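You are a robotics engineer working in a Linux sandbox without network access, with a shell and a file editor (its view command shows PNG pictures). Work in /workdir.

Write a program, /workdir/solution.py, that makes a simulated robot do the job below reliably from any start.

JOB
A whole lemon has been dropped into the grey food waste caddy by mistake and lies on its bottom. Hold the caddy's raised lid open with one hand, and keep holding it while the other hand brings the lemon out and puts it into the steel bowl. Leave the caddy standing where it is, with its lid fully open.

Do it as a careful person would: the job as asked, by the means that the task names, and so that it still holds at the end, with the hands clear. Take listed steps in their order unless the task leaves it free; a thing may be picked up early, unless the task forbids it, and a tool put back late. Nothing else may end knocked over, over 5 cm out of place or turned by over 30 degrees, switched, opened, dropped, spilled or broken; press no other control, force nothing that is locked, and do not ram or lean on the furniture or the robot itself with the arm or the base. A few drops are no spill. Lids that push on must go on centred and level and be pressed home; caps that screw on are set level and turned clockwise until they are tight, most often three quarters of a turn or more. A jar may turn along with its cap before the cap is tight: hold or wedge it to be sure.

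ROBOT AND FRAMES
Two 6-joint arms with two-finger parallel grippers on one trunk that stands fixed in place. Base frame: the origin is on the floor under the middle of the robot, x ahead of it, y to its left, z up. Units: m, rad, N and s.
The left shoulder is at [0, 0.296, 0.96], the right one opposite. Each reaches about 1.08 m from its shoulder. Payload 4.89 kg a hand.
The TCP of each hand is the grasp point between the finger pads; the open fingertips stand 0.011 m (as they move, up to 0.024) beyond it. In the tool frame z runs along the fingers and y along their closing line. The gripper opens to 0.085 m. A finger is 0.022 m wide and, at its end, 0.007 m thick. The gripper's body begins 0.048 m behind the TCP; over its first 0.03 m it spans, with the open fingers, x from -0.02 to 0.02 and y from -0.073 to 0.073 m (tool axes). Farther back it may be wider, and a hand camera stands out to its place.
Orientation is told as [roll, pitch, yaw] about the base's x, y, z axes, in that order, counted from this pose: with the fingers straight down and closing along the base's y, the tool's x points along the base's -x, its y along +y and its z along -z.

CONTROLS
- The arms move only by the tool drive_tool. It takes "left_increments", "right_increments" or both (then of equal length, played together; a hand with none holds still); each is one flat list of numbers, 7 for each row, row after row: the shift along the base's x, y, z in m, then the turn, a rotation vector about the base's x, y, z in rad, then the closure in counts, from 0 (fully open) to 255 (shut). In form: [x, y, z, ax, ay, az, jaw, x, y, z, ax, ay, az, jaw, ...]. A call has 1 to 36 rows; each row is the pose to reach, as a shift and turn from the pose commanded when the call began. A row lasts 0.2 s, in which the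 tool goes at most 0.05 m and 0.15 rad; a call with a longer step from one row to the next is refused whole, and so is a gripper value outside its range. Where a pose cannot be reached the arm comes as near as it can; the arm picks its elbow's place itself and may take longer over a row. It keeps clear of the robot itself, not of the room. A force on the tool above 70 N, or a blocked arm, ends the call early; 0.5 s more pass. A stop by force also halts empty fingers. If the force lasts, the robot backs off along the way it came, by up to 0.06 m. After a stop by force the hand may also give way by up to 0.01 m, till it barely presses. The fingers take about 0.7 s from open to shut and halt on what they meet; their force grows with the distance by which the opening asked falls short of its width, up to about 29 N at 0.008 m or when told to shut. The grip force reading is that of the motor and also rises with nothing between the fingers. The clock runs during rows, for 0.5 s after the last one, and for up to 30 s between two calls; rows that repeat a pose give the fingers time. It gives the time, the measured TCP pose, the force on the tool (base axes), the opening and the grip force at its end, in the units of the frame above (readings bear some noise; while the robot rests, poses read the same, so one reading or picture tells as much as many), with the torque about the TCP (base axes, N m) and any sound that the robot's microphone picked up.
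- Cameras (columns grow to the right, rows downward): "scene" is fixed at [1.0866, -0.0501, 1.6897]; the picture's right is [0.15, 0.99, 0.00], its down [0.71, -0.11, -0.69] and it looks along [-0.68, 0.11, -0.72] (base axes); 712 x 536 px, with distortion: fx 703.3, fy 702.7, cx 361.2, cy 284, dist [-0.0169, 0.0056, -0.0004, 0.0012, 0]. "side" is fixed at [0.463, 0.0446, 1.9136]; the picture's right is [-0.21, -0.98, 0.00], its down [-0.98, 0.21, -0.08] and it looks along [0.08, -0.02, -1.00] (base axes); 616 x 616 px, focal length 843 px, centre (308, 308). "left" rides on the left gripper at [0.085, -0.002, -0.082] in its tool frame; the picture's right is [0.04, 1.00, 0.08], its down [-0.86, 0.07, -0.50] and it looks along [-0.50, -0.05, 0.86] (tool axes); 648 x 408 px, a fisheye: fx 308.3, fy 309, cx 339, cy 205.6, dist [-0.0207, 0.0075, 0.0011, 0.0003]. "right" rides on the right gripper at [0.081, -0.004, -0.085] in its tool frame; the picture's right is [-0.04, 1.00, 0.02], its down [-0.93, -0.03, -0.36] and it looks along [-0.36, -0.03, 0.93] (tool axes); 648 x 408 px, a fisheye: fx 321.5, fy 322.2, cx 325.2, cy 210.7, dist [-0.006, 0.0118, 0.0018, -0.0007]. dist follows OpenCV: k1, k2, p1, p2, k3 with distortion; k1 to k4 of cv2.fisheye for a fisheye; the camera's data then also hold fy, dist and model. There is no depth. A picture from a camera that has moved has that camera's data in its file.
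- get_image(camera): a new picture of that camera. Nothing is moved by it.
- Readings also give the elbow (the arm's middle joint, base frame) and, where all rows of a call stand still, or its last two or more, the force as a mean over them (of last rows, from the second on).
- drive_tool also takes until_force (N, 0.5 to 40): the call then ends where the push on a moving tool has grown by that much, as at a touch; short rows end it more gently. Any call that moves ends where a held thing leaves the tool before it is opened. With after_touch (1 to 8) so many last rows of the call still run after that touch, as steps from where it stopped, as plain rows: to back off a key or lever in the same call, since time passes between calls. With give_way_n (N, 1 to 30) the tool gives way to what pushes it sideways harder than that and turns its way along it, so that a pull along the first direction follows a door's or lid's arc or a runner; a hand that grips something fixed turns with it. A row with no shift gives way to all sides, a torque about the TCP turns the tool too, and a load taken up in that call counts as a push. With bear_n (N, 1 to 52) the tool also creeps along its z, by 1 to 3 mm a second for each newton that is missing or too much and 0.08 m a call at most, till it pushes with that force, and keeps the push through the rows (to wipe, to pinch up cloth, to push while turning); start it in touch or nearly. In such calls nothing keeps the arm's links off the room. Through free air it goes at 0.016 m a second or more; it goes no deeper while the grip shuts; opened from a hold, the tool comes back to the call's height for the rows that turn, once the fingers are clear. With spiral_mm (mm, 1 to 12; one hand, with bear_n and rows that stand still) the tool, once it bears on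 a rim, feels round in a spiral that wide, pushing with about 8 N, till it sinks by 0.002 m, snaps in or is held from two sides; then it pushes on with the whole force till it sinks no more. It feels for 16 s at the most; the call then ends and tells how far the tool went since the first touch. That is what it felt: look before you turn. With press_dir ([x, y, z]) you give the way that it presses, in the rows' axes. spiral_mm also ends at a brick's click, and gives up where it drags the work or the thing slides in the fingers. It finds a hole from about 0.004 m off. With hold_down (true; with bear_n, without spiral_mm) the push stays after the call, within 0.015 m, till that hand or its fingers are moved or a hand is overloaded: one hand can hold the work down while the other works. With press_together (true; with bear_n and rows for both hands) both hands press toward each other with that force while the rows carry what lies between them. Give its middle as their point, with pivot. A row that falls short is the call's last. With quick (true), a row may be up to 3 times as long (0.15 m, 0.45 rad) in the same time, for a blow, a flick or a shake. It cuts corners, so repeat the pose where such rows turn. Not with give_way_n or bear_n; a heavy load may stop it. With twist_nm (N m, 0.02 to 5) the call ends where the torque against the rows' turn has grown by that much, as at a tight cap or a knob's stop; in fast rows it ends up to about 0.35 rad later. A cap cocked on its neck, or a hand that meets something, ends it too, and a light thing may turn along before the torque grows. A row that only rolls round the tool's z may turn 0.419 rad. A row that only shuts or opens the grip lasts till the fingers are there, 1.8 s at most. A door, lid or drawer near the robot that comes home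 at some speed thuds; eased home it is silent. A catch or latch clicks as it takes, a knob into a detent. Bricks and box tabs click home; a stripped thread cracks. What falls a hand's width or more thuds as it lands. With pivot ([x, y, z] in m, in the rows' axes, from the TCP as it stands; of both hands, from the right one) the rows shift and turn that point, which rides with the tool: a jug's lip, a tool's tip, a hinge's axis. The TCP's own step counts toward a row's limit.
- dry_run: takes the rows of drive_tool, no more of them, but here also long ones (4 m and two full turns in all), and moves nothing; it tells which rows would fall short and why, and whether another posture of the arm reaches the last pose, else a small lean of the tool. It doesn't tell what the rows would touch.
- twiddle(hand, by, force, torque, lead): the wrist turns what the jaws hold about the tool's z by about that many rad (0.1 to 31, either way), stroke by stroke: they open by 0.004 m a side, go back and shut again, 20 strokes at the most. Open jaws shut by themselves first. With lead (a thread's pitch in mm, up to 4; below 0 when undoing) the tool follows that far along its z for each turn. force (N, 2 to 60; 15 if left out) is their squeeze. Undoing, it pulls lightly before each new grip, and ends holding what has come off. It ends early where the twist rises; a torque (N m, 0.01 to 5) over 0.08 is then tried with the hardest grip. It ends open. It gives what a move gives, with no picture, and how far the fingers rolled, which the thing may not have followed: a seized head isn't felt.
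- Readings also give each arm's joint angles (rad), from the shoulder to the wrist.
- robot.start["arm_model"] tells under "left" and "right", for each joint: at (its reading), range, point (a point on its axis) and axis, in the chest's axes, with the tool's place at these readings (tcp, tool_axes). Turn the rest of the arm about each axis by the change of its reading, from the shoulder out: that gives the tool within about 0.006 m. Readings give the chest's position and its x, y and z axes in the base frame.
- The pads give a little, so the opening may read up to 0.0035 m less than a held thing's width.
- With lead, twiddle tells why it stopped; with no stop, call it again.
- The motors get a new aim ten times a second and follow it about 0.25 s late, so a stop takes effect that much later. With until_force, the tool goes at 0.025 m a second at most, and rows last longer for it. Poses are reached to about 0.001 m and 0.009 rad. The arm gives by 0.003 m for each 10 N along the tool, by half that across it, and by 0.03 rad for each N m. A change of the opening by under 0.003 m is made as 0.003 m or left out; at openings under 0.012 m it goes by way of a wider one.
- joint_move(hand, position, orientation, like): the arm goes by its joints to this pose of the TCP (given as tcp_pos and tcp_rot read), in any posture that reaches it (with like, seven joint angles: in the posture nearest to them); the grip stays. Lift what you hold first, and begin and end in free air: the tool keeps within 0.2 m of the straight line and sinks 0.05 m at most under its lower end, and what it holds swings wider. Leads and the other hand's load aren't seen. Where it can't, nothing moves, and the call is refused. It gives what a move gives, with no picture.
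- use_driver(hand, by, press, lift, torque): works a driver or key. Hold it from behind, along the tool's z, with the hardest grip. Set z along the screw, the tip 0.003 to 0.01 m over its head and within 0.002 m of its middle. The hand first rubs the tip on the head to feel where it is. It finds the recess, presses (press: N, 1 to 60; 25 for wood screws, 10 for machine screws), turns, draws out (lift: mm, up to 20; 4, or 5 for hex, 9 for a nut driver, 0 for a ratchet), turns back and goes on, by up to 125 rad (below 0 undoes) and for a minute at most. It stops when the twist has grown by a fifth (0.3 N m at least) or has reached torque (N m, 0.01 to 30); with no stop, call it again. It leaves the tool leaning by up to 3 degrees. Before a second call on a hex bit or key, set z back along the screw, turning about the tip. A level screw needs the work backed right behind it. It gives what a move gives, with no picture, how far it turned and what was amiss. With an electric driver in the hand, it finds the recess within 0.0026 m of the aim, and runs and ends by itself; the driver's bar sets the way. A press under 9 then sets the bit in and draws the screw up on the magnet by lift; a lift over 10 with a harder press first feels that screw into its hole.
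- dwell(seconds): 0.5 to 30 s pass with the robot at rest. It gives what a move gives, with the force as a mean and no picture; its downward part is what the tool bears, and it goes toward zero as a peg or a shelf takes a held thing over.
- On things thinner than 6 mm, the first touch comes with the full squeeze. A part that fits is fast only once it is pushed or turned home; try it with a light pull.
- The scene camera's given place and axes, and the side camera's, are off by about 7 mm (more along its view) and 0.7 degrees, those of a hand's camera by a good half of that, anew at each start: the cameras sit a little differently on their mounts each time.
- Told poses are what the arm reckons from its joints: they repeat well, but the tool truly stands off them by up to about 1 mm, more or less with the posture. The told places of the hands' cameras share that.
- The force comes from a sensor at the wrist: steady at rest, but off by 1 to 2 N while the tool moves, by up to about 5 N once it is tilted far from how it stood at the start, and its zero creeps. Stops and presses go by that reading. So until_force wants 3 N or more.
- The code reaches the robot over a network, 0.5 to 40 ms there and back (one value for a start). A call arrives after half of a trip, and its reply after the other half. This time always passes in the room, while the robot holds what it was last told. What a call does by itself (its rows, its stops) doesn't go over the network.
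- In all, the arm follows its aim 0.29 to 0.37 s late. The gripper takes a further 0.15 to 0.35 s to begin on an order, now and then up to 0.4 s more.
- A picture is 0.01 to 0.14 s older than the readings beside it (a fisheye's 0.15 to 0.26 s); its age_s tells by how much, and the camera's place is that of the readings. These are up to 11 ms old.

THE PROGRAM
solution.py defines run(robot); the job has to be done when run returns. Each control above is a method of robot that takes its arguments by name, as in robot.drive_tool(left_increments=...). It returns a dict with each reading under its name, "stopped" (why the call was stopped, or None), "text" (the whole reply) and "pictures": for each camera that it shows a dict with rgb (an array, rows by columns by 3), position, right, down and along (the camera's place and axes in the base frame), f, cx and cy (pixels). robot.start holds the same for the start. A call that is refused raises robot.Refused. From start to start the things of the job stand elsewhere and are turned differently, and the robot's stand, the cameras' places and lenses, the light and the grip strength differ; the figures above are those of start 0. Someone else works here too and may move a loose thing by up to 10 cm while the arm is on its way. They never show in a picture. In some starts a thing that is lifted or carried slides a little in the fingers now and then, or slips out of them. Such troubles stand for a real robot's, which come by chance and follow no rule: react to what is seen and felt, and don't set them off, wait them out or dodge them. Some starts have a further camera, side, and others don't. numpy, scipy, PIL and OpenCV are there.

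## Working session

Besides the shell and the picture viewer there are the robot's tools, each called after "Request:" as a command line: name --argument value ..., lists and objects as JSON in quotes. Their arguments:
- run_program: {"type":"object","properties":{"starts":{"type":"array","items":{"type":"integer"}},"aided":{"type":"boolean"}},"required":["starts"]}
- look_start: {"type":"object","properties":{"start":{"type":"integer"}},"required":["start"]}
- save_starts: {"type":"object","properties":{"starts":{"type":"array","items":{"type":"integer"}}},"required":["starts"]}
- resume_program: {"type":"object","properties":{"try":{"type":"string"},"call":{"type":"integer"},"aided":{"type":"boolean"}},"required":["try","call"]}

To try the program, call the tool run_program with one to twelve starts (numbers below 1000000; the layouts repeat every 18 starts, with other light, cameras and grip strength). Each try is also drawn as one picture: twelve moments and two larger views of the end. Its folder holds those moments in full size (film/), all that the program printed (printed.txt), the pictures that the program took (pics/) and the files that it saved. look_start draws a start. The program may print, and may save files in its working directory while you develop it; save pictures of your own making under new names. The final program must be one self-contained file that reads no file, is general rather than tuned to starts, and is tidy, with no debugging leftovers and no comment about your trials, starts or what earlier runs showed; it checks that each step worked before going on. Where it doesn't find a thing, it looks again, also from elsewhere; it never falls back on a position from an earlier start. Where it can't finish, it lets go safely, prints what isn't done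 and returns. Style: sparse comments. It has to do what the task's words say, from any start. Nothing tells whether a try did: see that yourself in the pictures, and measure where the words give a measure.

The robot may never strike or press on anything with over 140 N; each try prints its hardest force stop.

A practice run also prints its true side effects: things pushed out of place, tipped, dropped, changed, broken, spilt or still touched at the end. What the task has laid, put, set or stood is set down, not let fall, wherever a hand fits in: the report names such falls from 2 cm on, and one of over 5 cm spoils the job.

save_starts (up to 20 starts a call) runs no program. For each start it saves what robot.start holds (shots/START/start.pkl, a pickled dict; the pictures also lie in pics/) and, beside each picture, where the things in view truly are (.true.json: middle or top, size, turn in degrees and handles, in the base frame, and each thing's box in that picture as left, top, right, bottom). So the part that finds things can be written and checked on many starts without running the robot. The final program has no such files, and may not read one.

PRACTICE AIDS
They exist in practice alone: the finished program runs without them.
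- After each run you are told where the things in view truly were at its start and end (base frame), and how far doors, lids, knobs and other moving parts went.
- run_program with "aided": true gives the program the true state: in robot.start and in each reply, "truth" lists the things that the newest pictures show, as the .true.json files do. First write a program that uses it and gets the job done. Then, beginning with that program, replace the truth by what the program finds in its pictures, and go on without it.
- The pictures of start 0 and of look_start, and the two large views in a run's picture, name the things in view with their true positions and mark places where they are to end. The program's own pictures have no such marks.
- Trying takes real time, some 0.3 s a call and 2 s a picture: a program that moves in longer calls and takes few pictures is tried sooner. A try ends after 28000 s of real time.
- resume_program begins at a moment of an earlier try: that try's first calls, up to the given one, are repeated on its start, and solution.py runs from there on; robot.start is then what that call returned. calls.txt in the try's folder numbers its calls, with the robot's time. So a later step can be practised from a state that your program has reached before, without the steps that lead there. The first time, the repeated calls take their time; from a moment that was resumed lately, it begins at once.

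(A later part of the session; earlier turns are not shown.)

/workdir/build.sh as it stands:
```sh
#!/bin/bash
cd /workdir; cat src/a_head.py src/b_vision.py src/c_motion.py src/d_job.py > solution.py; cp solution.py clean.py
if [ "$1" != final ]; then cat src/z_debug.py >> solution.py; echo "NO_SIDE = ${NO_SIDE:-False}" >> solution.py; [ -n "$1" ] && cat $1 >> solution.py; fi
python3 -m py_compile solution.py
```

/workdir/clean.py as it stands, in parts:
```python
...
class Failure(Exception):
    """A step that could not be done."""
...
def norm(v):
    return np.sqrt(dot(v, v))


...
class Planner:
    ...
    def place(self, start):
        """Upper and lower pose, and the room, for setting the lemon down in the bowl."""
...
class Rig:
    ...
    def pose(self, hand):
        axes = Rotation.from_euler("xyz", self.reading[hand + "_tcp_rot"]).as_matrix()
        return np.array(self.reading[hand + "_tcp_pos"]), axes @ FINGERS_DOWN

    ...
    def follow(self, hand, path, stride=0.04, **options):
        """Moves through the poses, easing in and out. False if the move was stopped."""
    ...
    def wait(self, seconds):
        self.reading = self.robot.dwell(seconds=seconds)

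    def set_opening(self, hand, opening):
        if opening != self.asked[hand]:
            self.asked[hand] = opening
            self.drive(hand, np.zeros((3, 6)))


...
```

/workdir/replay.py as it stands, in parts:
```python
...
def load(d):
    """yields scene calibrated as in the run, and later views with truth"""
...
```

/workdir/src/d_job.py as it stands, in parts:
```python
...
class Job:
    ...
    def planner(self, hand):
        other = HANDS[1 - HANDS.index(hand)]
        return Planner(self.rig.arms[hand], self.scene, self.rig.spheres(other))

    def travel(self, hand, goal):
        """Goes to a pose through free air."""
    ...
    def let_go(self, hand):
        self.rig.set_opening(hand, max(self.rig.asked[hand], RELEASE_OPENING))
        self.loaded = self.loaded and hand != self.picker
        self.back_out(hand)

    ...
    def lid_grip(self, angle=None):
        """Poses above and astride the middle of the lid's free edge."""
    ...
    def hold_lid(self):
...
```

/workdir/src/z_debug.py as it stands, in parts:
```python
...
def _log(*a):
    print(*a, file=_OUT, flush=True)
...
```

```bash
cd /workdir && cat > extra_tests.py <<'E'


import os
def _scenario(robot):
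    lem = [t for t in robot.start["truth"] if t["name"] == "steel scraps bowl"][0]["centre"]
    return SCEN
def _secret_open(job):
    rig = job.rig; keep = rig.asked[job.picker]
    rig.set_opening(job.picker, 0.085); rig.set_opening(job.picker, keep)
def _once(cls, name, before=None, after=None, times=1):
    f = getattr(cls, name); n = [0]
    def g(self, *a, **k):
        n[0] += 1; mine = n[0] <= times
        if mine and before: _log("### inject before", name); before(self)
        r = f(self, *a, **k)
        if mine and after: _log("### inject after", name); after(self)
        return r
    setattr(cls, name, g)
def _shift(things, d, yaw=0):
    def f(job):
        sc = job.scene if isinstance(job, Job) else job
        for t in things:
            s = sc[t].copy(); s[:2] += d
            if t == "caddy": s[3] += yaw
            sc.state[t] = s
    return f
def _lay_at(offset):
    def f(job):
        rig, h = job.rig, job.picker
        high, low, _ = job.planner(h).place(rig.pose(h))
        job.travel(h, high)
        d = np.array([*offset, 0])
        rig.follow(h, [(high[0] + d, high[1])], 0.02)
        rig.follow(h, [(low[0] + d + 0.02 * Z, low[1])], 0.01, until_force=5)
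        keep = rig.asked[h]; rig.set_opening(h, 0.08)
        rig.follow(h, [(high[0] + d, high[1]), high], 0.02); rig.set_opening(h, keep)
    return f
def _drop_off(d):
    def f(job):
        p, a = job.rig.pose(job.picker)
        job.rig.follow(job.picker, [(np.array([*(job.scene["caddy"][:2] + d), p[2]]), a)], 0.02)
        _secret_open(job)
    return f
def _fail(job): raise Failure("staged")
def _tilt_lid(job):
    job.hold_lid()
    for angle in np.radians([104, 100, 96, 92]):
        job.rig.follow(job.holder, [job.lid_grip(angle)[1]], 0.005)
    job.scene["caddy"][5] = angle
    job.way_out[job.holder] = job.lid_grip()[0]
    job.let_go(job.holder); job.rig.wait(2)
def _setup(s):
    _log("### scenario", s); print("scenario", s)
    if s == "A":
        _once(Job, "survey", after=_shift(["caddy", "lemon"], [0.05, -0.07], 0.2))
        _once(Scene, "find_bowl", after=_shift(["bowl"], [-0.03, 0.08]))
    if s == "A2":
        _once(Job, "survey", after=_shift(["caddy", "lemon"], [-0.04, 0.08], -0.2))
        _once(Job, "place_lemon", before=_shift(["bowl"], [0.07, -0.07]))
    if s == "C": _once(Job, "place_lemon", before=_secret_open)
    if s == "C2": _once(Job, "place_lemon", before=_drop_off(np.array([-0.055, 0.03])))
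    if s == "C3": _once(Job, "place_lemon", before=_drop_off(np.array([0.055, -0.045])))
    if s == "D": _once(Job, "place_lemon", before=_lay_at([0.0, -0.15]))
    if s == "F": _once(Job, "survey", after=_tilt_lid)
    if s == "G": _once(Job, "lower_lemon", before=_fail)
_dbg = run
def run(robot):
    print(os.getcwd())
    bowl = np.array([t for t in robot.start["truth"] if t["name"] == "steel scraps bowl"][0]["centre"][:2])
    _setup(min(SCEN, key=lambda s: norm(np.array(s[1]) - bowl))[0])
    _dbg(robot)
SCEN = [("A", (0.627, 0.228)), ("A2", (0.578, 0.211)), ("D", (0.566, 0.397)), ("C", (0.627, 0.126)), ("C2", (0.585, 0.098)), ("F", (0.574, 0.372)), ("C3", (0.537, 0.156)), ("G", (0.663, 0.179))]
E
./build.sh extra_tests.py && echo ok
```

```text
ok
```

Request:
run_program --starts '[20,21,22,23,24,25,26,27]' --aided true

```text
start 20: the program ran to its end; ended at 70 s after 28 calls; force stops 0; side effects: none; picture: runs/020_start20/film.png
truly, at the start (base frame, m): food waste caddy lid middle [0.678, -0.018, 1.142], turned to 108.0 degrees (shut 0.0, open 108.0); lemon middle [0.674, -0.158, 0.875], turned -92.0 degrees; steel scraps bowl middle [0.627, 0.228, 0.878], turned 107.0 degrees
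truly, at the end (base frame, m): food waste caddy lid middle [0.678, -0.018, 1.142], turned to 108.0 degrees (shut 0.0, open 108.0); lemon middle [0.674, -0.158, 0.875], turned -92.0 degrees; steel scraps bowl middle [0.627, 0.228, 0.878], turned 107.0 degrees; food waste caddy handle middle [0.677, -0.057, 1.007], turned to -94.0 degrees (shut -94.0, open 94.0); food waste caddy middle [0.674, -0.158, 0.943], turned -2.0 degrees; ice lolly mould middle [0.861, -0.149, 0.891], turned -92.0 degrees; ice lolly mould middle [0.863, -0.089, 0.891], turned -92.0 degrees; ice lolly mould middle [0.907, -0.15, 0.891], turned -92.0 degrees; lolly stick middle [0.845, -0.257, 0.846], turned -68.0 degrees; lolly stick middle [0.852, -0.27, 0.846], turned -68.0 degrees; lolly stick middle [0.854, -0.285, 0.846], turned -69.0 degrees; small dish middle [0.858, -0.291, 0.847], turned -68.0 degrees; lolly stick middle [0.861, -0.298, 0.846], turned -67.0 degrees; ice lolly mould middle [0.909, -0.09, 0.891], turned -92.0 degrees; ice lolly mould middle [0.865, -0.029, 0.891], turned -92.0 degrees; lolly stick middle [0.868, -0.311, 0.846], turned -70.0 degrees
truly, parts that move: food waste caddy lid turns from 0 (shut) to 108 (open) degrees: 108 at the start, 106.9 to 108 on the way, 108 at the end; food waste caddy handle turns from -94 (shut) to 94 (open) degrees: -94 at the start, -94 to -94 on the way, -94 at the end
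/workdir/runs/020_start20
scenario A
Stopped: the hand has no room round the lemon
Not done: the lemon is not in the bowl; the lid is not confirmed fully open; the hands are not drawn back

start 21: the program ran to its end; ended at 164 s after 75 calls; force stops 0; side effects: none; picture: runs/020_start21/film.png
truly, at the start (base frame, m): food waste caddy lid middle [0.678, 0.02, 1.146], turned to 108.0 degrees (shut 0.0, open 108.0); lemon middle [0.692, -0.119, 0.878], turned -84.0 degrees; steel scraps bowl middle [0.578, 0.211, 0.882], turned 101.0 degrees; food waste caddy handle middle [0.682, -0.019, 1.011], turned to -94.0 degrees (shut -94.0, open 94.0)
truly, at the end (base frame, m): food waste caddy lid middle [0.678, 0.023, 1.146], turned to 108.0 degrees (shut 0.0, open 108.0); lemon middle [0.594, 0.211, 0.878], turned -179.0 degrees; steel scraps bowl middle [0.578, 0.211, 0.882], turned 101.0 degrees; food waste caddy handle middle [0.682, -0.017, 1.011], turned to -94.0 degrees (shut -94.0, open 94.0)
truly, parts that move: food waste caddy lid turns from 0 (shut) to 108 (open) degrees: 108 at the start, 106.7 to 108 on the way, 108 at the end; food waste caddy handle turns from -94 (shut) to 94 (open) degrees: -94 at the start, -94 to -94 on the way, -94 at the end
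/workdir/runs/020_start21
scenario A2
Looking again: the lemon is not under the hand

start 22: the program ran to its end; ended at 226 s after 92 calls; force stops 0; side effects: caddy tipped; mould stand was pushed out of place; caddy was pushed out of place; caddy was dropped, not set down; picture: runs/020_start22/film.png
truly, at the start (base frame, m): food waste caddy lid middle [0.609, 0.044, 1.105], turned to 108.0 degrees (shut 0.0, open 108.0); lemon middle [0.624, -0.082, 0.866], turned -83.0 degrees; steel scraps bowl middle [0.566, 0.397, 0.869], turned 21.0 degrees; food waste caddy handle middle [0.614, 0.009, 0.983], turned to -94.0 degrees (shut -94.0, open 94.0); food waste caddy middle [0.624, -0.082, 0.925], turned 7.0 degrees
truly, at the end (base frame, m): food waste caddy lid middle [0.652, 0.091, 0.843], turned to 105.2 degrees (shut 0.0, open 108.0); lemon middle [0.583, 0.266, 0.859], turned 4.0 degrees; steel scraps bowl middle [0.552, 0.386, 0.869], turned 33.0 degrees
truly, parts that move: food waste caddy lid turns from 0 (shut) to 108 (open) degrees: 108 at the start, 103.8 to 108 on the way, 105.2 at the end; food waste caddy handle turns from -94 (shut) to 94 (open) degrees: -94 at the start, -94 to -68.9 on the way, -68.9 at the end
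/workdir/runs/020_start22
scenario D
Looking again: the lemon is not in the fingers
Stopped: the caddy was lost from sight
Not done: the lemon is not in the bowl; the lid is not confirmed fully open

start 23: the program ran to its end; ended at 221 s after 101 calls; force stops 0; side effects: none; picture: runs/020_start23/film.png
truly, at the start (base frame, m): food waste caddy lid middle [0.654, -0.101, 1.131], turned to 108.0 degrees (shut 0.0, open 108.0); lemon middle [0.639, -0.233, 0.879], turned -97.0 degrees; steel scraps bowl middle [0.627, 0.126, 0.883], turned -88.0 degrees; food waste caddy handle middle [0.65, -0.138, 1.003], turned to -94.0 degrees (shut -94.0, open 94.0); food waste caddy middle [0.639, -0.233, 0.943], turned -7.0 degrees
truly, at the end (base frame, m): food waste caddy lid middle [0.654, -0.098, 1.131], turned to 108.0 degrees (shut 0.0, open 108.0); lemon middle [0.644, 0.107, 0.88], turned 166.0 degrees; steel scraps bowl middle [0.629, 0.125, 0.883], turned -88.0 degrees; food waste caddy handle middle [0.65, -0.135, 1.003], turned to -94.0 degrees (shut -94.0, open 94.0); food waste caddy middle [0.638, -0.23, 0.943], turned -7.0 degrees
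truly, parts that move: food waste caddy lid turns from 0 (shut) to 108 (open) degrees: 108 at the start, 106.8 to 108 on the way, 108 at the end; food waste caddy handle turns from -94 (shut) to 94 (open) degrees: -94 at the start, -94 to -94 on the way, -94 at the end
/workdir/runs/020_start23
scenario C
Looking again: the lemon has moved
Looking again: the lemon is not in the fingers

start 24: the program ran to its end; ended at 335 s after 140 calls; force stops 0; side effects: none; picture: runs/020_start24/film.png
truly, at the start (base frame, m): food waste caddy lid middle [0.636, -0.087, 1.103], turned to 108.0 degrees (shut 0.0, open 108.0); lemon middle [0.625, -0.211, 0.87], turned -95.0 degrees; steel scraps bowl middle [0.585, 0.098, 0.873], turned -168.0 degrees; food waste caddy handle middle [0.633, -0.122, 0.983], turned to -94.0 degrees (shut -94.0, open 94.0); food waste caddy middle [0.625, -0.211, 0.927], turned -5.0 degrees
truly, at the end (base frame, m): food waste caddy lid middle [0.636, -0.085, 1.103], turned to 108.0 degrees (shut 0.0, open 108.0); lemon middle [0.596, 0.091, 0.87], turned -37.0 degrees; steel scraps bowl middle [0.585, 0.098, 0.873], turned -168.0 degrees; food waste caddy handle middle [0.633, -0.12, 0.983], turned to -94.0 degrees (shut -94.0, open 94.0); food waste caddy middle [0.625, -0.209, 0.927], turned -5.0 degrees
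truly, parts that move: food waste caddy lid turns from 0 (shut) to 108 (open) degrees: 108 at the start, 107.7 to 108 on the way, 108 at the end; food waste caddy handle turns from -94 (shut) to 94 (open) degrees: -94 at the start, -94 to -94 on the way, -94 at the end
/workdir/runs/020_start24
scenario C2
Looking again: the lemon needs a squarer grip
Looking again: the lemon is not in the fingers
Looking again: the lemon needs a squarer grip

start 25: the program ran to its end; ended at 148 s after 84 calls; force stops 0; side effects: none; picture: runs/020_start25/film.png
truly, at the start (base frame, m): food waste caddy lid middle [0.647, 0.009, 1.14], turned to 108.0 degrees (shut 0.0, open 108.0); lemon middle [0.649, -0.13, 0.875], turned -89.0 degrees; steel scraps bowl middle [0.574, 0.372, 0.878], turned -11.0 degrees; food waste caddy handle middle [0.647, -0.03, 1.006], turned to -94.0 degrees (shut -94.0, open 94.0); food waste caddy middle [0.649, -0.13, 0.943], turned 1.0 degrees
truly, at the end (base frame, m): food waste caddy lid middle [0.646, 0.01, 1.14], turned to 108.0 degrees (shut 0.0, open 108.0); lemon middle [0.637, -0.136, 0.875], turned -84.0 degrees; steel scraps bowl middle [0.574, 0.372, 0.878], turned -11.0 degrees; food waste caddy handle middle [0.647, -0.029, 1.006], turned to -94.0 degrees (shut -94.0, open 94.0); food waste caddy middle [0.649, -0.129, 0.943], turned 1.0 degrees; ice lolly mould middle [0.836, -0.113, 0.89], turned -89.0 degrees; ice lolly mould middle [0.835, -0.053, 0.89], turned -89.0 degrees; ice lolly mould middle [0.882, -0.112, 0.89], turned -89.0 degrees; lolly stick middle [0.845, -0.196, 0.846], turned -89.0 degrees; lolly stick middle [0.844, -0.225, 0.846], turned -90.0 degrees; lolly stick middle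 [0.847, -0.21, 0.846], turned -89.0 degrees; lolly stick middle [0.845, -0.24, 0.846], turned -88.0 degrees; small dish middle [0.845, -0.233, 0.847], turned -89.0 degrees; lolly stick middle [0.848, -0.255, 0.846], turned -90.0 degrees; ice lolly mould middle [0.881, -0.052, 0.89], turned -89.0 degrees; lolly stick middle [0.845, -0.27, 0.846], turned -88.0 degrees
truly, parts that move: food waste caddy lid turns from 0 (shut) to 108 (open) degrees: 108 at the start, 91.6 to 108 on the way, 108 at the end; food waste caddy handle turns from -94 (shut) to 94 (open) degrees: -94 at the start, -94 to -94 on the way, -94 at the end
/workdir/runs/020_start25
scenario F
Stopped: the lid could not be gripped
Not done: the lemon is not in the bowl; the lid is not confirmed fully open; the hands are not drawn back

start 26: the program ran to its end; ended at 391 s after 168 calls; force stops 0; side effects: none; picture: runs/020_start26/film.png
truly, at the start (base frame, m): food waste caddy lid middle [0.618, -0.029, 1.104], turned to 108.0 degrees (shut 0.0, open 108.0); lemon middle [0.622, -0.15, 0.876], turned -88.0 degrees; steel scraps bowl middle [0.537, 0.156, 0.88], turned -78.0 degrees; food waste caddy handle middle [0.619, -0.063, 0.987], turned to -94.0 degrees (shut -94.0, open 94.0)
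truly, at the end (base frame, m): food waste caddy lid middle [0.618, -0.028, 1.104], turned to 108.0 degrees (shut 0.0, open 108.0); lemon middle [0.525, 0.189, 0.882], turned -46.0 degrees; steel scraps bowl middle [0.537, 0.155, 0.88], turned -78.0 degrees; food waste caddy handle middle [0.619, -0.062, 0.987], turned to -94.0 degrees (shut -94.0, open 94.0)
truly, parts that move: food waste caddy lid turns from 0 (shut) to 108 (open) degrees: 108 at the start, 107.9 to 108 on the way, 108 at the end; food waste caddy handle turns from -94 (shut) to 94 (open) degrees: -94 at the start, -94 to -94 on the way, -94 at the end
/workdir/runs/020_start26
scenario C3
Looking again: the lemon has moved
Looking again: the lemon needs a squarer grip
Looking again: the lemon is not in the fingers
Looking again: the lemon has moved
Looking again: the lemon needs a squarer grip
Looking again: the lemon needs a squarer grip
Looking again: the lemon is not in the fingers

start 27: the program ran to its end; ended at 152 s after 60 calls; force stops 0; side effects: none; picture: runs/020_start27/film.png
truly, at the start (base frame, m): food waste caddy lid middle [0.651, -0.094, 1.141], turned to 108.0 degrees (shut 0.0, open 108.0); lemon middle [0.637, -0.234, 0.872], turned -96.0 degrees; steel scraps bowl middle [0.663, 0.179, 0.875], turned -62.0 degrees; food waste caddy handle middle [0.647, -0.134, 1.005], turned to -94.0 degrees (shut -94.0, open 94.0); food waste caddy middle [0.637, -0.234, 0.941], turned -6.0 degrees
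truly, at the end (base frame, m): food waste caddy lid middle [0.651, -0.091, 1.141], turned to 108.0 degrees (shut 0.0, open 108.0); lemon middle [0.636, -0.237, 0.872], turned -87.0 degrees; steel scraps bowl middle [0.663, 0.179, 0.875], turned -62.0 degrees; food waste caddy handle middle [0.648, -0.131, 1.005], turned to -94.0 degrees (shut -94.0, open 94.0); food waste caddy middle [0.637, -0.232, 0.941], turned -6.0 degrees
truly, parts that move: food waste caddy lid turns from 0 (shut) to 108 (open) degrees: 108 at the start, 107.6 to 108 on the way, 108 at the end; food waste caddy handle turns from -94 (shut) to 94 (open) degrees: -94 at the start, -94 to -94 on the way, -94 at the end
/workdir/runs/020_start27
scenario G
Stopped: staged
Not done: the lemon is not in the bowl; the lid is not confirmed fully open
```

```bash
cd /workdir && sed -n '/inject before/,$p' runs/020_start22/log.txt | cut -c1-250 | head -70
```

```text
### inject before place_lemon
  place 1.9s -> (([0.5168, 0.4115, 0.9765] R[7, -20, 17]) ([0.5718, 0.4067, 0.8652] R[7, -20, 17]) 0.0082) 
  route 4.5s -> (([0.4323, -0.0441, 1.0978] R[30, -4, -58]) ([0.3917, 0.2104, 0.9906] R[42, -43, -43]) ([0.5168, 0.4115, 0.9765] R[7, -20, 17])) 
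    TRUE ste caddy [0.622, -0.079, 0.926] 6.0 1 [0.833, 1.018]
43 101.3 right 36 [0.5097, 0.4008, 0.9775] jaw 102.0 0.0547 11.0 F [-0.7, -0.1, 2.0] [0.3, 0.6, -1.0] 
    TRUE lemon [0.506, 0.399, 0.976] 10.0 32 [0.926, 1.026]
44 102.6 right 3 [0.5168, 0.4108, 0.9759] jaw 102.0 0.0547 11.3 F [-0.3, -0.1, 2.0] [0.6, 0.1, -1.0] 
    TRUE lemon [0.513, 0.409, 0.975] 13.0 30 [0.926, 1.023]
    TRUE ste caddy [0.622, -0.079, 0.925] 6.0 1 [0.833, 1.018]
    TRUE lemon [0.513, 0.409, 0.975] 13.0 30 [0.926, 1.024]
46 105.5 right 13 [0.5151, 0.3515, 0.9761] jaw 102.0 0.0547 11.4 F [2.3, -5.9, 3.1] [1.3, 1.2, -1.3] 
    TRUE caddy lid [0.61, 0.047, 1.104] 108.0
    TRUE lemon [0.511, 0.35, 0.975] 13.0 30 [0.926, 1.023]
    TRUE ste caddy [0.627, -0.081, 0.926] 8.0 1 [0.833, 1.019]
47 112.7 right 23 [0.5718, 0.2579, 0.8858] jaw 102.0 0.0547 11.2 F [12.1, -10.7, 0.4] [0.2, 0.8, 0.1] 
    TRUE caddy lid [0.639, 0.051, 1.101] 108.0
    TRUE lemon [0.568, 0.256, 0.886] 16.0 15 [0.845, 0.926]
    TRUE raps bowl [0.56, 0.37, 0.886] 31.0 35 [0.791, 0.982]
48 114.4 right 3 [0.572, 0.258, 0.8859] jaw 15.0 0.0802 0.2 F [12.4, -10.0, 0.2] [0.2, 0.2, 0.9] 
    TRUE caddy lid [0.639, 0.052, 1.101] 108.0
    TRUE lemon [0.583, 0.266, 0.859] 4.0 26 [0.812, 0.907]
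    TRUE raps bowl [0.557, 0.379, 0.879] 33.0 21 [0.804, 0.955]
49 118.5 right 21 [0.5184, 0.3249, 0.9763] jaw 15.0 0.0799 0.0 F [4.7, -0.7, 2.8] [0.3, 1.2, 0.9] 
    TRUE caddy lid [0.628, 0.047, 1.102] 104.3
    TRUE raps bowl [0.552, 0.386, 0.869] 33.0 0 [0.833, 0.905]
    TRUE ste caddy [0.653, -0.092, 0.935] 7.0 7 [0.829, 1.041]
50 120.2 right 3 [0.5184, 0.3249, 0.9763] jaw 102.0 0.0513 0.0 F [4.8, -0.5, 2.8] [0.7, 0.6, 0.9] 
    TRUE caddy lid [0.628, 0.047, 1.102] 104.2
  settle 0.1s -> True bowl [0.5514, 0.3864, 0.8321, 1.0026] left:0.22 scene:0.77 side:0.91
  place 2.0s -> (([0.4936, 0.3984, 0.9765] R[1, -17, 26]) ([0.5587, 0.3913, 0.8651] R[1, -17, 26]) 0.0088) 
  route 0.0s -> (([0.4936, 0.3984, 0.9765] R[1, -17, 26])) 
    TRUE caddy lid [0.628, 0.047, 1.102] 104.1
    TRUE ste caddy [0.652, -0.092, 0.935] 7.0 7 [0.829, 1.041]
55 124.7 right 3 [0.5183, 0.325, 0.9763] jaw 111.0 0.0479 0.0 F [4.8, -0.3, 3.1] [0.3, 1.1, 0.8] 
56 126.0 right 3 [0.5183, 0.325, 0.9763] jaw 120.0 0.0452 0.1 F [4.7, -0.6, 3.0] [0.4, 0.5, 0.8] 
    TRUE caddy lid [0.627, 0.047, 1.102] 104.1
57 127.3 right 3 [0.5182, 0.325, 0.9763] jaw 129.0 0.0422 0.1 F [4.5, -0.5, 3.0] [0.5, 0.7, 1.3] 
58 128.5 right 3 [0.5182, 0.325, 0.9763] jaw 138.0 0.0391 0.0 F [4.3, -0.6, 3.0] [0.7, 0.7, 0.7] 
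    TRUE caddy lid [0.627, 0.047, 1.102] 104.0
59 130.4 right 3 [0.5181, 0.325, 0.9763] jaw 30.0 0.0751 0.1 F [4.3, -0.6, 3.2] [0.9, 0.6, 1.0] 
  settle 0.0s -> False lemon [0.5168, 0.4108, 0.9761, 1.7288, 0.9982] right:0.07
  settle 0.1s -> True lemon [0.5811, 0.2619, 0.8645, 2.5591, 0.9982] right:0.63
  settle 0.1s -> False bowl [0.5514, 0.3864, 0.8321, 1.0026] left:0.23 right:0.69
  settle 0.2s -> False bowl [0.5514, 0.3864, 0.8321, 1.0026] left:0.23 right:0.69
  settle 0.2s -> True bowl [0.5511, 0.387, 0.8316, 1.0016] left:0.24 right:0.74 scene:0.80 side:0.92
  pick 12.5s -> (([0.5144, 0.2806, 0.9765] R[11, -27, -68]) ([0.5802, 0.2615, 0.8645] R[11, -27, -68]) 0.0050) 
  route 0.0s -> (([0.5144, 0.2806, 0.9765] R[11, -27, -68])) 
66 150.6 right 18 [0.5144, 0.281, 0.9761] jaw 30.0 0.0751 0.1 F [1.4, -0.3, 4.0] [0.8, 0.7, 1.8] 
    TRUE caddy lid [0.627, 0.047, 1.102] 104.1
    TRUE ste caddy [0.651, -0.092, 0.935] 7.0 7 [0.829, 1.041]
67 152.0 right 3 [0.5144, 0.281, 0.9761] jaw 0.0 0.0853 0.1 F [1.3, -0.5, 3.6] [1.0, 0.8, 1.8] 
    TRUE caddy lid [0.627, 0.047, 1.102] 104.2
  settle 0.0s -> False caddy [0.6228, -0.0784, 0.8315, 0.1191, 0.9654, 1.8867] right:0.00
  settle 0.0s -> False caddy [0.6558, -0.0634, 0.8315, 3.7699, 1.035, 1.885] right:0.59
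  settle 0.0s -> False caddy [0.5928, 0.0416, 0.8315, 2.0944, 0.86, 1.885] right:0.18
  settle 0.2s -> False caddy [0.5928, 0.0416, 0.8315, 2.0944, 0.86, 1.885] right:0.18 left:0.21 scene:0.15 side:0.14
  settle 0.2s -> False caddy [0.5958, 0.0746, 0.8315, 3.4558, 0.86, 1.885] right:0.29 left:0.36 scene:0.25 side:0.23
  settle 0.2s -> False caddy [0.6498, -0.0784, 0.8315, 3.2463, 0.965, 1.885] right:0.45 left:0.46 scene:0.39 side:0.61
  route 4.7s -> (([0.4465, 0.2402, 0.9728] R[33, -55, -39]) ([0.649, -0.175, 1.2452] R[-1, -40, 51]) ([0.6707, -0.0224, 1.1236] R[-12, 12, 45])) 
72 168.9 right 36 [0.6378, -0.1527, 1.2302] jaw 0.0 0.0853 0.0 F [-0.4, -0.5, 0.3] [1.0, 0.5, 0.5] stopped in row 30 (left hand): the held thing left the tool; the commanded pose is now the measured one
    TRUE caddy lid [0.604, 0.12, 0.9] 103.8
    TRUE ste caddy [0.591, -0.091, 0.956] 4.0 75 [0.805, 1.106]
  route 0.0s -> (([0.6707, -0.0224, 1.1236] R[-12, 12, 45])) 
73 172.2 right 13 [0.671, -0.0221, 1.1239] jaw 0.0 0.0853 0.1 F [0.0, -0.4, 0.0] [-0.5, -0.2, 1.3] 
    TRUE caddy lid [0.652, 0.091, 0.843] 105.2
    TRUE ste caddy [0.675, -0.111, 0.925] 7.0 78 [0.815, 1.035]
  settle 0.1s -> False caddy [0.6498, -0.0784, 0.8315, 3.2463, 0.965, 1.885] right:0.16
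  settle 0.1s -> False caddy [0.6828, -0.1174, 0.8315, 3.351, 0.895, 1.885] right:0.21
  settle 0.1s -> False caddy [0.6708, -0.1354, 0.8315, 1.6755, 0.86, 1.885] right:0.29
  settle 0.2s -> False caddy [0.6708, -0.1354, 0.8315, 1.6755, 0.86, 1.885] right:0.29 left:0.24 scene:0.28 side:0.34
```

View /workdir/runs/020_start22/film.png

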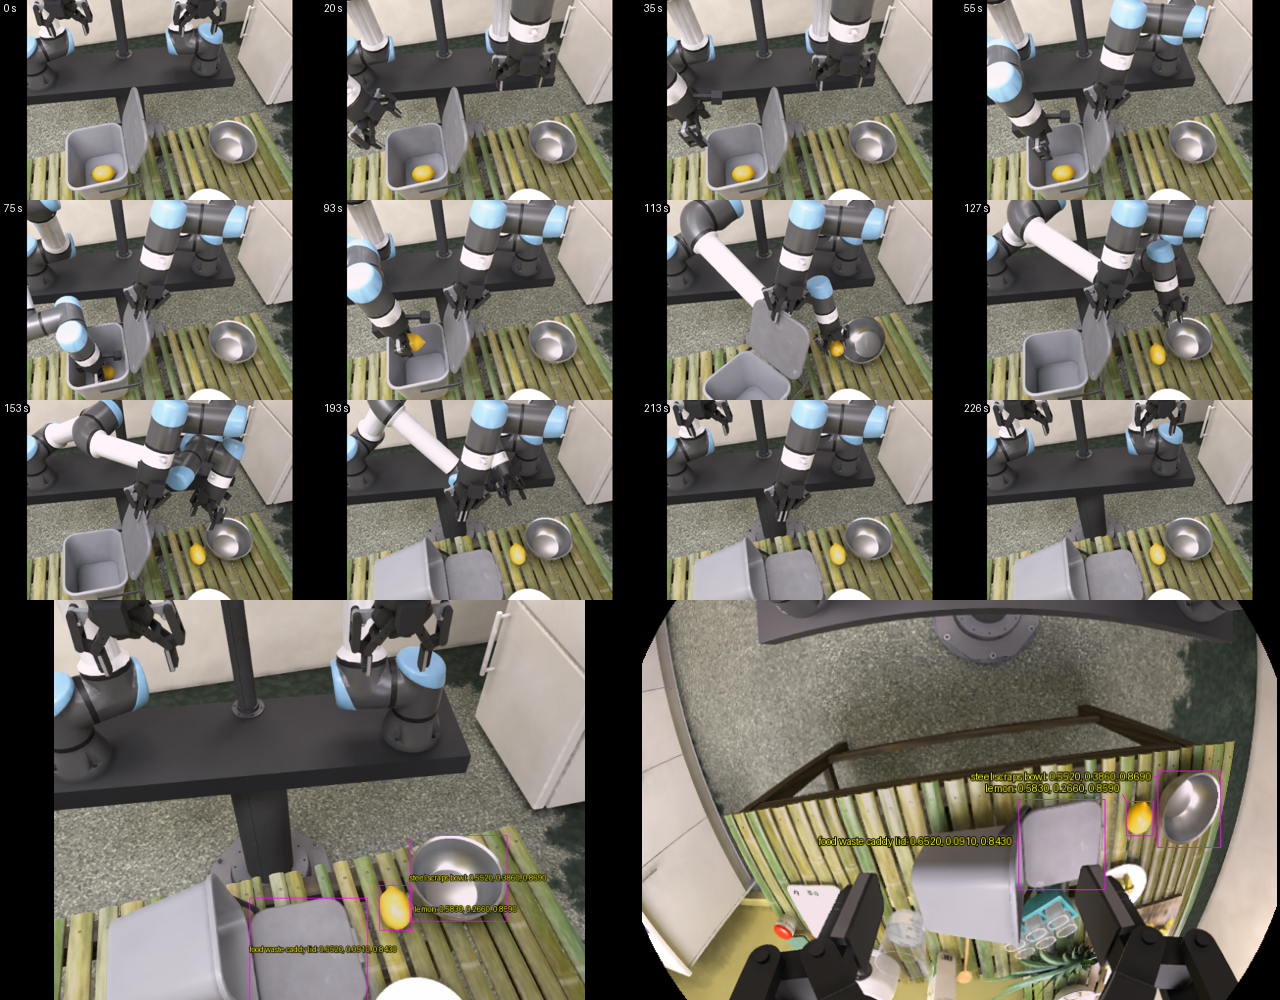

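```bash
cd /workdir && sed -n '/inject after/,$p' runs/020_start25/log.txt | cut -c1-200 | head -60; echo ------; sed -n '/inject before/,$p' runs/020_start26/log.txt | grep -v "caddy lid\|right 3 .* 0\.[0-9] F" | cut -c1-220 | tail -62
```

```text
### inject after survey
  route 0.0s -> (([0.6459, 0.0581, 1.2896] R[-19, -14, 6])) 
17 45.2 left 6 [0.646, 0.0577, 1.2903] jaw 0.0 0.0852 0.0 F [1.7, 0.9, -0.8] [0.7, 0.8, -0.3] 
  settle 0.2s -> True caddy [0.6494, -0.1303, 0.8414, 0.0167, 1.0601, 1.8897] left:0.78 right:0.79
20 49.4 left 12 [0.6475, 0.038, 1.225] jaw 0.0 0.0852 0.0 F [1.7, 0.7, -0.3] [0.7, 0.8, -0.3] 
  settle 0.1s -> True caddy [0.6495, -0.1303, 0.8414, 0.0164, 1.0601, 1.8865] right:0.80
22 51.6 left 3 [0.6475, 0.0379, 1.2243] jaw 165.0 0.0304 0.0 F [1.7, 0.8, -0.2] [0.9, 0.8, -0.4] 
23 53.5 left 3 [0.6475, 0.0378, 1.2245] jaw 240.0 0.0128 28.1 F [1.2, -0.2, -0.1] [0.7, 0.7, -0.2] 
    TRUE caddy lid [0.647, 0.01, 1.14] 108.0
    TRUE lemon [0.649, -0.13, 0.875] -89.0 0 [0.846, 0.904]
    TRUE ste caddy [0.649, -0.13, 0.943] 1.0 0 [0.842, 1.044]
24 55.4 left 6 [0.6466, 0.0237, 1.2292] jaw 240.0 0.0128 28.6 F [0.4, 1.8, -1.8] [0.8, 0.8, 0.1] 
    TRUE caddy lid [0.646, 0.003, 1.143] 103.8
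    TRUE lemon [0.637, -0.137, 0.875] -84.0 27 [0.829, 0.921]
    TRUE ste caddy [0.648, -0.129, 0.943] 1.0 0 [0.842, 1.043]
25 57.3 left 6 [0.6472, 0.011, 1.2322] jaw 240.0 0.0128 28.1 F [1.1, 1.3, -2.4] [0.7, 0.9, -0.2] 
    TRUE caddy lid [0.646, -0.004, 1.145] 99.8
    TRUE ste caddy [0.649, -0.129, 0.943] 1.0 0 [0.842, 1.043]
26 59.2 left 6 [0.6471, -0.0023, 1.2346] jaw 240.0 0.0128 28.4 F [1.5, 1.5, -1.2] [0.8, 1.2, -0.1] 
    TRUE caddy lid [0.646, -0.011, 1.146] 95.6
    TRUE lemon [0.636, -0.136, 0.875] -84.0 27 [0.829, 0.921]
    TRUE ste caddy [0.648, -0.129, 0.943] 1.0 0 [0.842, 1.043]
27 61.0 left 6 [0.6478, -0.0164, 1.2359] jaw 240.0 0.0128 28.4 F [0.4, 1.6, -2.7] [0.5, 0.6, 0.1] 
    TRUE caddy lid [0.647, -0.019, 1.147] 91.6
    TRUE lemon [0.637, -0.136, 0.875] -84.0 27 [0.829, 0.921]
    TRUE ste caddy [0.649, -0.129, 0.943] 1.0 0 [0.842, 1.043]
28 63.3 left 3 [0.6477, -0.0161, 1.2368] jaw 30.0 0.0751 0.5 F [0.7, 0.4, 0.0] [0.6, 0.8, -0.1] 
    TRUE caddy lid [0.647, -0.002, 1.144] 100.5
29 65.4 left 7 [0.6478, -0.0139, 1.3038] jaw 30.0 0.0751 0.0 F [0.7, 0.4, -0.7] [0.6, 0.8, -0.1] 
    TRUE caddy lid [0.646, 0.01, 1.14] 108.0
  route 0.0s -> (([0.6475, -0.0136, 1.3041] R[-2, -14, 1])) 
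31 69.0 left 2 [0.6477, -0.0139, 1.3038] jaw 30.0 0.0751 0.0 F [0.4, 0.5, -0.6] [0.7, 1.0, -0.1] 
  settle 0.1s -> True caddy [0.6492, -0.1288, 0.8414, 0.0176, 1.0601, 1.5771] left:0.83 right:0.81
34 73.2 left 12 [0.647, -0.02, 1.2367] jaw 30.0 0.0751 0.0 F [0.5, 0.5, 0.1] [0.7, 1.0, 0.1] 
  settle 0.1s -> True caddy [0.6493, -0.1289, 0.8414, 0.018, 1.0601, 1.5771] right:0.80
36 75.4 left 3 [0.647, -0.02, 1.2368] jaw 165.0 0.0299 0.1 F [0.4, 0.5, 0.1] [0.6, 0.6, -0.1] 
37 77.2 left 3 [0.647, -0.02, 1.2368] jaw 240.0 0.0041 0.1 F [0.7, 0.5, 0.2] [0.8, 0.9, 0.1] 
38 79.5 left 3 [0.647, -0.02, 1.2368] jaw 30.0 0.0757 0.1 F [0.8, 0.3, 0.1] [0.6, 0.6, 0.0] 
39 81.6 left 7 [0.6469, -0.0193, 1.3047] jaw 30.0 0.0757 0.0 F [0.6, 0.8, -0.7] [0.4, 0.7, 0.4] 
  route 0.0s -> (([0.6473, -0.0197, 1.3044] R[0, -14, 1])) 
40 82.7 left 2 [0.6477, -0.0198, 1.3047] jaw 30.0 0.0757 0.0 F [0.4, 0.8, -0.7] [0.6, 0.7, 0.4] 
  settle 0.1s -> True caddy [0.649, -0.1289, 0.8414, 0.017, 1.0601, 1.5813] left:0.83 right:0.80
43 86.9 left 12 [0.6473, -0.019, 1.2367] jaw 30.0 0.0757 0.0 F [0.7, 0.7, 0.1] [0.6, 0.6, 0.1] 
  settle 0.1s -> True caddy [0.6493, -0.1289, 0.8414, 0.0181, 1.0601, 1.5813] right:0.80
45 89.1 left 3 [0.6474, -0.0191, 1.2364] jaw 165.0 0.0304 0.0 F [0.5, 0.1, 0.0] [0.1, 0.7, 0.2] 
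46 91.0 left 3 [0.6474, -0.0191, 1.2364] jaw 240.0 0.0044 0.1 F [0.4, 0.4, -0.2] [0.6, 0.7, 0.4] 
47 93.1 left 3 [0.6474, -0.0191, 1.2364] jaw 30.0 0.0757 0.1 F [0.7, 0.1, 0.0] [0.2, 0.7, 0.2] 
48 95.2 left 7 [0.6469, -0.019, 1.3036] jaw 30.0 0.0757 0.1 F [0.7, 0.7, -1.0] [0.5, 0.9, 0.1] 
  route 0.0s -> (([0.6473, -0.0186, 1.3044] R[-1, -14, 1])) 
49 96.2 left 2 [0.6473, -0.0177, 1.3049] jaw 30.0 0.0757 0.2 F [0.5, 0.2, -0.3] [0.5, 0.9, 0.3] 
  settle 0.1s -> True caddy [0.6491, -0.1287, 0.8415, 0.0183, 1.0601, 1.5582] left:0.82 right:0.80
52 100.4 left 12 [0.6467, -0.0242, 1.2367] jaw 30.0 0.0757 0.3 F [0.5, 0.4, -0.1] [0.5, 0.7, -0.1] 
  settle 0.1s -> True caddy [0.6492, -0.1289, 0.8415, 0.018, 1.0601, 1.5582] right:0.81
54 102.6 left 3 [0.6468, -0.0242, 1.2365] jaw 165.0 0.0299 0.1 F [0.6, 0.3, 0.0] [0.4, 0.8, -0.1] 
55 104.3 left 3 [0.6468, -0.0242, 1.2365] jaw 240.0 0.0044 0.0 F [0.7, 0.4, -0.1] [0.4, 0.7, 0.2] 
56 106.4 left 3 [0.6468, -0.0242, 1.2365] jaw 30.0 0.0748 0.1 F [0.6, 0.4, -0.2] [0.5, 0.7, 0.0] 
57 108.5 left 7 [0.647, -0.0246, 1.3042] jaw 30.0 0.0748 0.2 F [0.7, 0.3, -0.8] [0.3, 1.0, 0.2] 
  route 0.0s -> (([0.6473, -0.0246, 1.3046] R[1, -14, 1])) 
58 109.6 left 2 [0.6476, -0.0238, 1.3054] jaw 30.0 0.0748 0.0 F [0.8, 0.3, -0.6] [0.4, 0.8, 0.1] 
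  settle 0.1s -> True caddy [0.649, -0.1289, 0.8415, 0.0165, 1.0601, 1.5582] left:0.85 right:0.81
------
    TRUE lemon [0.621, -0.14, 0.876] -68.0 65 [0.831, 0.921]
  settle 0.1s -> True caddy [0.6218, -0.1484, 0.8429, 0.0376, 0.9207, 1.8949] right:0.86
  settle 0.1s -> True lemon [0.6228, -0.1414, 0.8759, 4.9009, 1.004] right:0.93
106 271.6 right 24 [0.624, -0.1471, 0.9308] jaw 0.0 0.0848 0.0 F [-3.1, 1.2, -0.8] [0.2, -0.1, -1.1] 
    TRUE lemon [0.621, -0.139, 0.876] -67.0 65 [0.831, 0.921]
  settle 0.1s -> True lemon [0.6224, -0.1398, 0.8758, 4.8873, 1.004] right:0.90
108 275.1 right 10 [0.6234, -0.1424, 0.8763] jaw 0.0 0.0848 0.2 F [-2.8, 0.9, -0.6] [-0.2, -0.2, -1.0] 
114 282.7 right 3 [0.6234, -0.1424, 0.8764] jaw 66.0 0.0633 1.0 F [-2.9, 0.7, -0.5] [-0.2, -0.1, -1.2] 
    TRUE lemon [0.62, -0.139, 0.876] -67.0 66 [0.831, 0.921]
115 284.3 right 3 [0.6235, -0.1426, 0.8769] jaw 75.0 0.0612 6.5 F [-1.8, 1.2, -0.7] [-0.8, 0.1, 0.4] 
116 285.9 right 3 [0.6235, -0.1426, 0.8773] jaw 84.0 0.06 14.8 F [-2.3, 1.0, -0.5] [-0.8, -0.2, 2.2] 
  settle 0.1s -> True lemon [0.6199, -0.1389, 0.8758, 4.7369, 1.004] right:0.81
  relaying 2.9s -> (([0.6271, -0.1486, 1.0833] R[-2, 11, -8]) ([0.6269, -0.1486, 0.8774] R[-2, 11, -8])) 
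118 293.4 right 19 [0.6262, -0.1483, 0.8778] jaw 84.0 0.06 14.2 F [-2.0, 0.4, 0.0] [-0.1, 1.8, -1.7] 
    TRUE lemon [0.62, -0.148, 0.876] -26.0 62 [0.832, 0.921]
    TRUE lemon [0.62, -0.149, 0.877] -25.0 65 [0.833, 0.921]
120 299.1 right 17 [0.6268, -0.1483, 1.0834] jaw 30.0 0.0752 0.1 F [-2.3, 0.6, -0.5] [0.2, 0.5, -1.2] 
    TRUE lemon [0.621, -0.15, 0.876] -25.0 65 [0.831, 0.921]
  settle 0.1s -> True lemon [0.624, -0.1493, 0.8759, 5.6482, 1.004] right:0.92
  pick 3.9s -> (([0.6259, -0.1572, 1.0833] R[0, 9, -45]) ([0.6278, -0.1454, 0.8759] R[0, 9, -45]) 0.0108) 
  route 0.0s -> (([0.6259, -0.1572, 1.0833] R[0, 9, -45])) 
123 308.1 right 9 [0.6264, -0.1575, 1.084] jaw 30.0 0.0752 0.0 F [-2.0, 0.2, -0.6] [-0.4, 0.6, -1.4] 
    TRUE lemon [0.621, -0.149, 0.876] -25.0 65 [0.831, 0.921]
  settle 0.1s -> True caddy [0.6218, -0.148, 0.8429, 0.0364, 0.9207, 1.8949] right:0.85
  settle 0.1s -> True lemon [0.6239, -0.149, 0.8759, 5.6426, 1.004] right:0.93
126 317.6 right 25 [0.6276, -0.1478, 0.9307] jaw 0.0 0.0853 0.0 F [-2.4, 1.1, -0.6] [0.0, 0.3, -0.9] 
  settle 0.1s -> True lemon [0.6236, -0.1479, 0.8758, 5.6756, 1.004] right:0.90
128 321.0 right 10 [0.6272, -0.1455, 0.8761] jaw 0.0 0.0853 0.2 F [-2.8, 0.7, -0.5] [0.1, 0.8, -0.5] 
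    TRUE lemon [0.621, -0.149, 0.876] -24.0 65 [0.831, 0.921]
    TRUE lemon [0.621, -0.148, 0.877] -24.0 65 [0.833, 0.921]
    TRUE lemon [0.621, -0.149, 0.876] -25.0 65 [0.831, 0.921]
    TRUE lemon [0.622, -0.148, 0.876] -25.0 65 [0.831, 0.921]
    TRUE lemon [0.623, -0.147, 0.876] -26.0 65 [0.831, 0.921]
    TRUE lemon [0.625, -0.146, 0.876] -27.0 65 [0.831, 0.921]
137 332.9 right 3 [0.6272, -0.1456, 0.8765] jaw 93.0 0.0548 5.4 F [-1.5, 0.0, -0.1] [-0.3, 1.1, 0.8] 
    TRUE lemon [0.625, -0.146, 0.876] -28.0 65 [0.831, 0.921]
138 335.2 right 3 [0.6273, -0.1457, 0.8767] jaw 102.0 0.054 12.6 F [-2.0, 0.5, -0.6] [-0.6, 1.0, 2.3] 
  settle 0.1s -> True lemon [0.6278, -0.1442, 0.8759, 5.7244, 1.004] right:0.74
140 339.4 right 17 [0.6258, -0.1568, 1.0824] jaw 102.0 0.0536 11.9 F [-2.6, 0.2, -0.9] [0.3, 0.5, -2.0] 
    TRUE lemon [0.623, -0.157, 1.082] -28.0 65 [1.036, 1.127]
  settle 0.1s -> True bowl [0.5371, 0.1559, 0.8427, 1.0009] left:0.84 scene:0.86 side:0.97
  place 1.5s -> (([0.4999, 0.2114, 0.9879] R[1, -25, -45]) ([0.5444, 0.1501, 0.8757] R[1, -25, -45]) 0.0066) 
  route 4.6s -> (([0.4359, -0.1007, 1.1042] R[9, -13, -46]) ([0.4324, 0.1759, 0.9947] R[21, -46, -49]) ([0.4999, 0.2114, 0.9879] R[1, -25, -45])) 
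146 355.0 right 33 [0.4998, 0.2109, 0.9881] jaw 102.0 0.0528 9.4 F [-2.5, -0.1, -0.9] [0.3, 0.9, -0.4] 
    TRUE lemon [0.499, 0.21, 0.986] -29.0 61 [0.933, 1.04]
    TRUE lemon [0.499, 0.21, 0.986] -29.0 61 [0.933, 1.039]
  settle 0.1s -> True bowl [0.5368, 0.1565, 0.842, 1.0033] right:0.70 left:0.88
150 358.8 right 17 [0.5164, 0.1891, 0.9474] jaw 102.0 0.0508 0.1 F [-2.4, 0.0, -0.7] [0.4, 1.0, 0.5] stopped in row 8 (right hand): the held thing left the tool; the commanded pose is now the measured one
    TRUE lemon [0.525, 0.189, 0.882] -46.0 62 [0.824, 0.939]
    TRUE raps bowl [0.537, 0.155, 0.88] -78.0 0 [0.844, 0.915]
151 360.5 right 5 [0.4998, 0.2111, 0.9881] jaw 102.0 0.0508 0.0 F [-2.4, 0.4, -0.2] [-0.3, 1.3, -0.5] 
  settle 0.0s -> False lemon [0.4997, 0.2109, 0.9877, 5.7244, 1.004] right:0.07
  settle 0.1s -> True bowl [0.5368, 0.1561, 0.8416, 1.0029] left:0.69 right:0.79
  route 4.3s -> (([0.4554, 0.1731, 0.972] R[12, -55, -38]) ([0.4556, -0.0794, 1.1345] R[4, -38, -7]) ([0.5349, -0.1674, 1.1976] R[6, -29, -2])) 
162 381.1 right 26 [0.5345, -0.167, 1.1971] jaw 30.0 0.0748 0.0 F [-2.6, 0.4, -0.5] [0.0, 1.1, 1.7] 
163 383.2 left 3 [0.6172, -0.0044, 1.1752] jaw 30.0 0.0748 0.1 F [-2.2, 0.1, -0.3] [0.0, 1.2, 1.4] 
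164 385.2 left 7 [0.6167, 0.0157, 1.2401] jaw 30.0 0.0748 0.1 F [-1.6, -0.2, -0.4] [-0.1, 1.2, 1.6] 
  settle 0.2s -> True caddy [0.6217, -0.1483, 0.8429, 0.0348, 0.9207, 1.8865] left:0.86 right:0.84
  route 0.0s -> (([0.3583, -0.1491, 1.3103] R[0, 0, 0])) 
167 387.9 right 9 [0.3587, -0.1499, 1.3104] jaw 30.0 0.0748 0.0 F [-1.3, -0.4, -0.3] [0.5, 0.4, 0.2] 
  route 0.0s -> (([0.3699, 0.1175, 1.3144] R[0, 0, 0])) 
168 390.9 left 12 [0.3694, 0.1183, 1.3145] jaw 30.0 0.0748 0.0 F [-0.1, -0.2, -0.7] [1.1, -0.3, -0.8] 
```

```bash
cd /workdir && ls runs/016_start8 runs/020_start26 | head -40; cat hold.py; python3 hold.py 020_start26 | tail -12; python3 hold.py 016_start8 | tail -12; python3 - <<'E'
import pickle
L=pickle.load(open('/workdir/runs/020_start26/log.pkl','rb'))
for i in (147,150): print(L[i][2]['text'][:1200]); print()
E
```

```text
runs/016_start8:
calls.txt
film
film.png
log.pkl
log.txt
pics
printed.txt
solution.py

runs/020_start26:
calls.txt
film
film.png
log.pkl
log.txt
pics
printed.txt
solution.py
import sys,glob
from dev import *
for d in sys.argv[1:]:
  L=pickle.load(open(f'/workdir/runs/{d}/log.pkl','rb'));print(d)
  for i,(nm,k,r) in enumerate(L):
    if nm in('drive_tool','dwell') and r['right_gripper_force']>2:
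        R=Ro.from_euler('xyz',r['right_tcp_rot']).as_matrix()@R0
        l=[(np.round((np.array(t['centre'])-r['right_tcp_pos'])@R*1000).astype(int).tolist(),round((t['yaw']-np.degrees(r['right_tcp_rot'][2])+90)%180-90),t['tilt']) for t in r.get('truth') or [] if t['name']=='lemon']
        print(' ',i,nm[:2],r['time_s'],r['right_tcp_pos'][2],r['right_opening'],r['right_gripper_force'],*l)
  96 dr 236.2 0.8764 0.0612 17.2 ([-2, 1, 1], -23, 76)
  98 dr 242.4 0.8795 0.0608 17.0 ([0, 1, 1], -22, 80)
  115 dr 284.3 0.8769 0.0612 6.5 ([5, 0, 2], -18, 66)
  116 dr 285.9 0.8773 0.06 14.8 ([5, 0, 2], -18, 66)
  118 dr 293.4 0.8778 0.06 14.2 ([6, 0, 3], -18, 62)
  137 dr 332.9 0.8765 0.0548 5.4 ([1, -2, 1], 17, 65)
  138 dr 335.2 0.8767 0.054 12.6 ([1, -2, 1], 17, 65)
  140 dr 339.4 1.0824 0.0536 11.9 ([2, -2, 1], 17, 65)
  141 dw 340.4 1.0822 0.0536 12.0 ([2, -2, 1], 17, 65)
  145 dw 347.7 1.0823 0.0536 12.5 ([2, -2, 1], 17, 65)
  146 dr 355.0 0.9881 0.0528 9.4 ([1, -1, 2], 16, 61)
  147 dw 356.0 0.9877 0.0528 9.7 ([1, -1, 2], 16, 61)
016_start8
  35 dr 73.3 0.8767 0.0641 4.2 ([4, 3, 1], -35, 0)
  36 dr 74.9 0.8769 0.0632 10.4 ([4, 3, 2], -35, 0)
  38 dr 79.0 1.0822 0.0629 9.6 ([4, 2, 2], -35, 0)
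  39 dw 80.0 1.0826 0.0629 10.4 ([4, 2, 1], -35, 0)
  44 dw 86.7 1.0826 0.0629 9.9 ([4, 2, 1], -35, 1)
time_s: 356.0
left_tcp_pos: [0.6173, -0.0045, 1.1752]
left_tcp_rot: [-0.328, -0.243, 0.117]
left_wrist_force: [-2.6, -0.2, -0.7]
left_mean force: [-2.66, 0.28, -0.65]
left_wrist_torque: [0.06, -0.42, 0.09]
left_opening: 0.0112
left_gripper_force: 37.8
left_joint angles: [0.4, 0.255, 0.0, 1.342, 1.965, 1.401, 0.508]
left_elbow: [0.1561, 0.3721, 1.3709]
right_tcp_pos: [0.4997, 0.2109, 0.9877]
right_tcp_rot: [0.021, -0.441, -0.782]
right_wrist_force: [0.2, 1.0, -0.3]
right_mean force: [0.29, 0.84, -0.42]
right_wrist_torque: [-0.08, 0.03, -0.04]
right_opening: 0.0528
right_gripper_force: 9.7
right_joint angles: [0.922, 0.75, 0.0, 0.976, 1.688, 2.011, 1.707]
right_elbow: [0.229, -0.1851, 1.2711]
chest position: [0.0001, 0.0, 0.9601]
chest axes: [[1.0, 0.0, 0.0], [0.0, 1.0, 0.0], [0.0, 0.0, 1.0]]

time_s: 358.8
left_tcp_pos: [0.6173, -0.0044, 1.1752]
left_tcp_rot: [-0.328, -0.243, 0.117]
left_wrist_force: [-2.4, 0.0, -0.7]
left_wrist_torque: [0.05, -0.36, 0.06]
left_opening: 0.0112
left_gripper_force: 36.9
left_joint angles: [0.4, 0.255, 0.0, 1.342, 1.965, 1.401, 0.508]
left_elbow: [0.1561, 0.3721, 1.3709]
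right_tcp_pos: [0.5164, 0.1891, 0.9474]
right_tcp_rot: [0.021, -0.441, -0.782]
right_wrist_force: [0.4, 1.0, 0.5]
right_wrist_torque: [-0.1, 0.04, -0.05]
right_opening: 0.0508
right_gripper_force: 0.1
right_joint angles: [0.887, 0.744, 0.0, 1.096, 1.815, 2.012, 1.67]
right_elbow: [0.236, -0.192, 1.273]
right joints allow a turn about the tool's z of: [1.396, -4.712]
chest position: [0.0001, 0.0, 0.9601]
chest axes: [[1.0, 0.0, 0.0], [0.0, 1.0, 0.0], [0.0, 0.0, 1.0]]
stopped in row 8 (right hand): the held thing left the tool; the commanded pose is now the measured one
```

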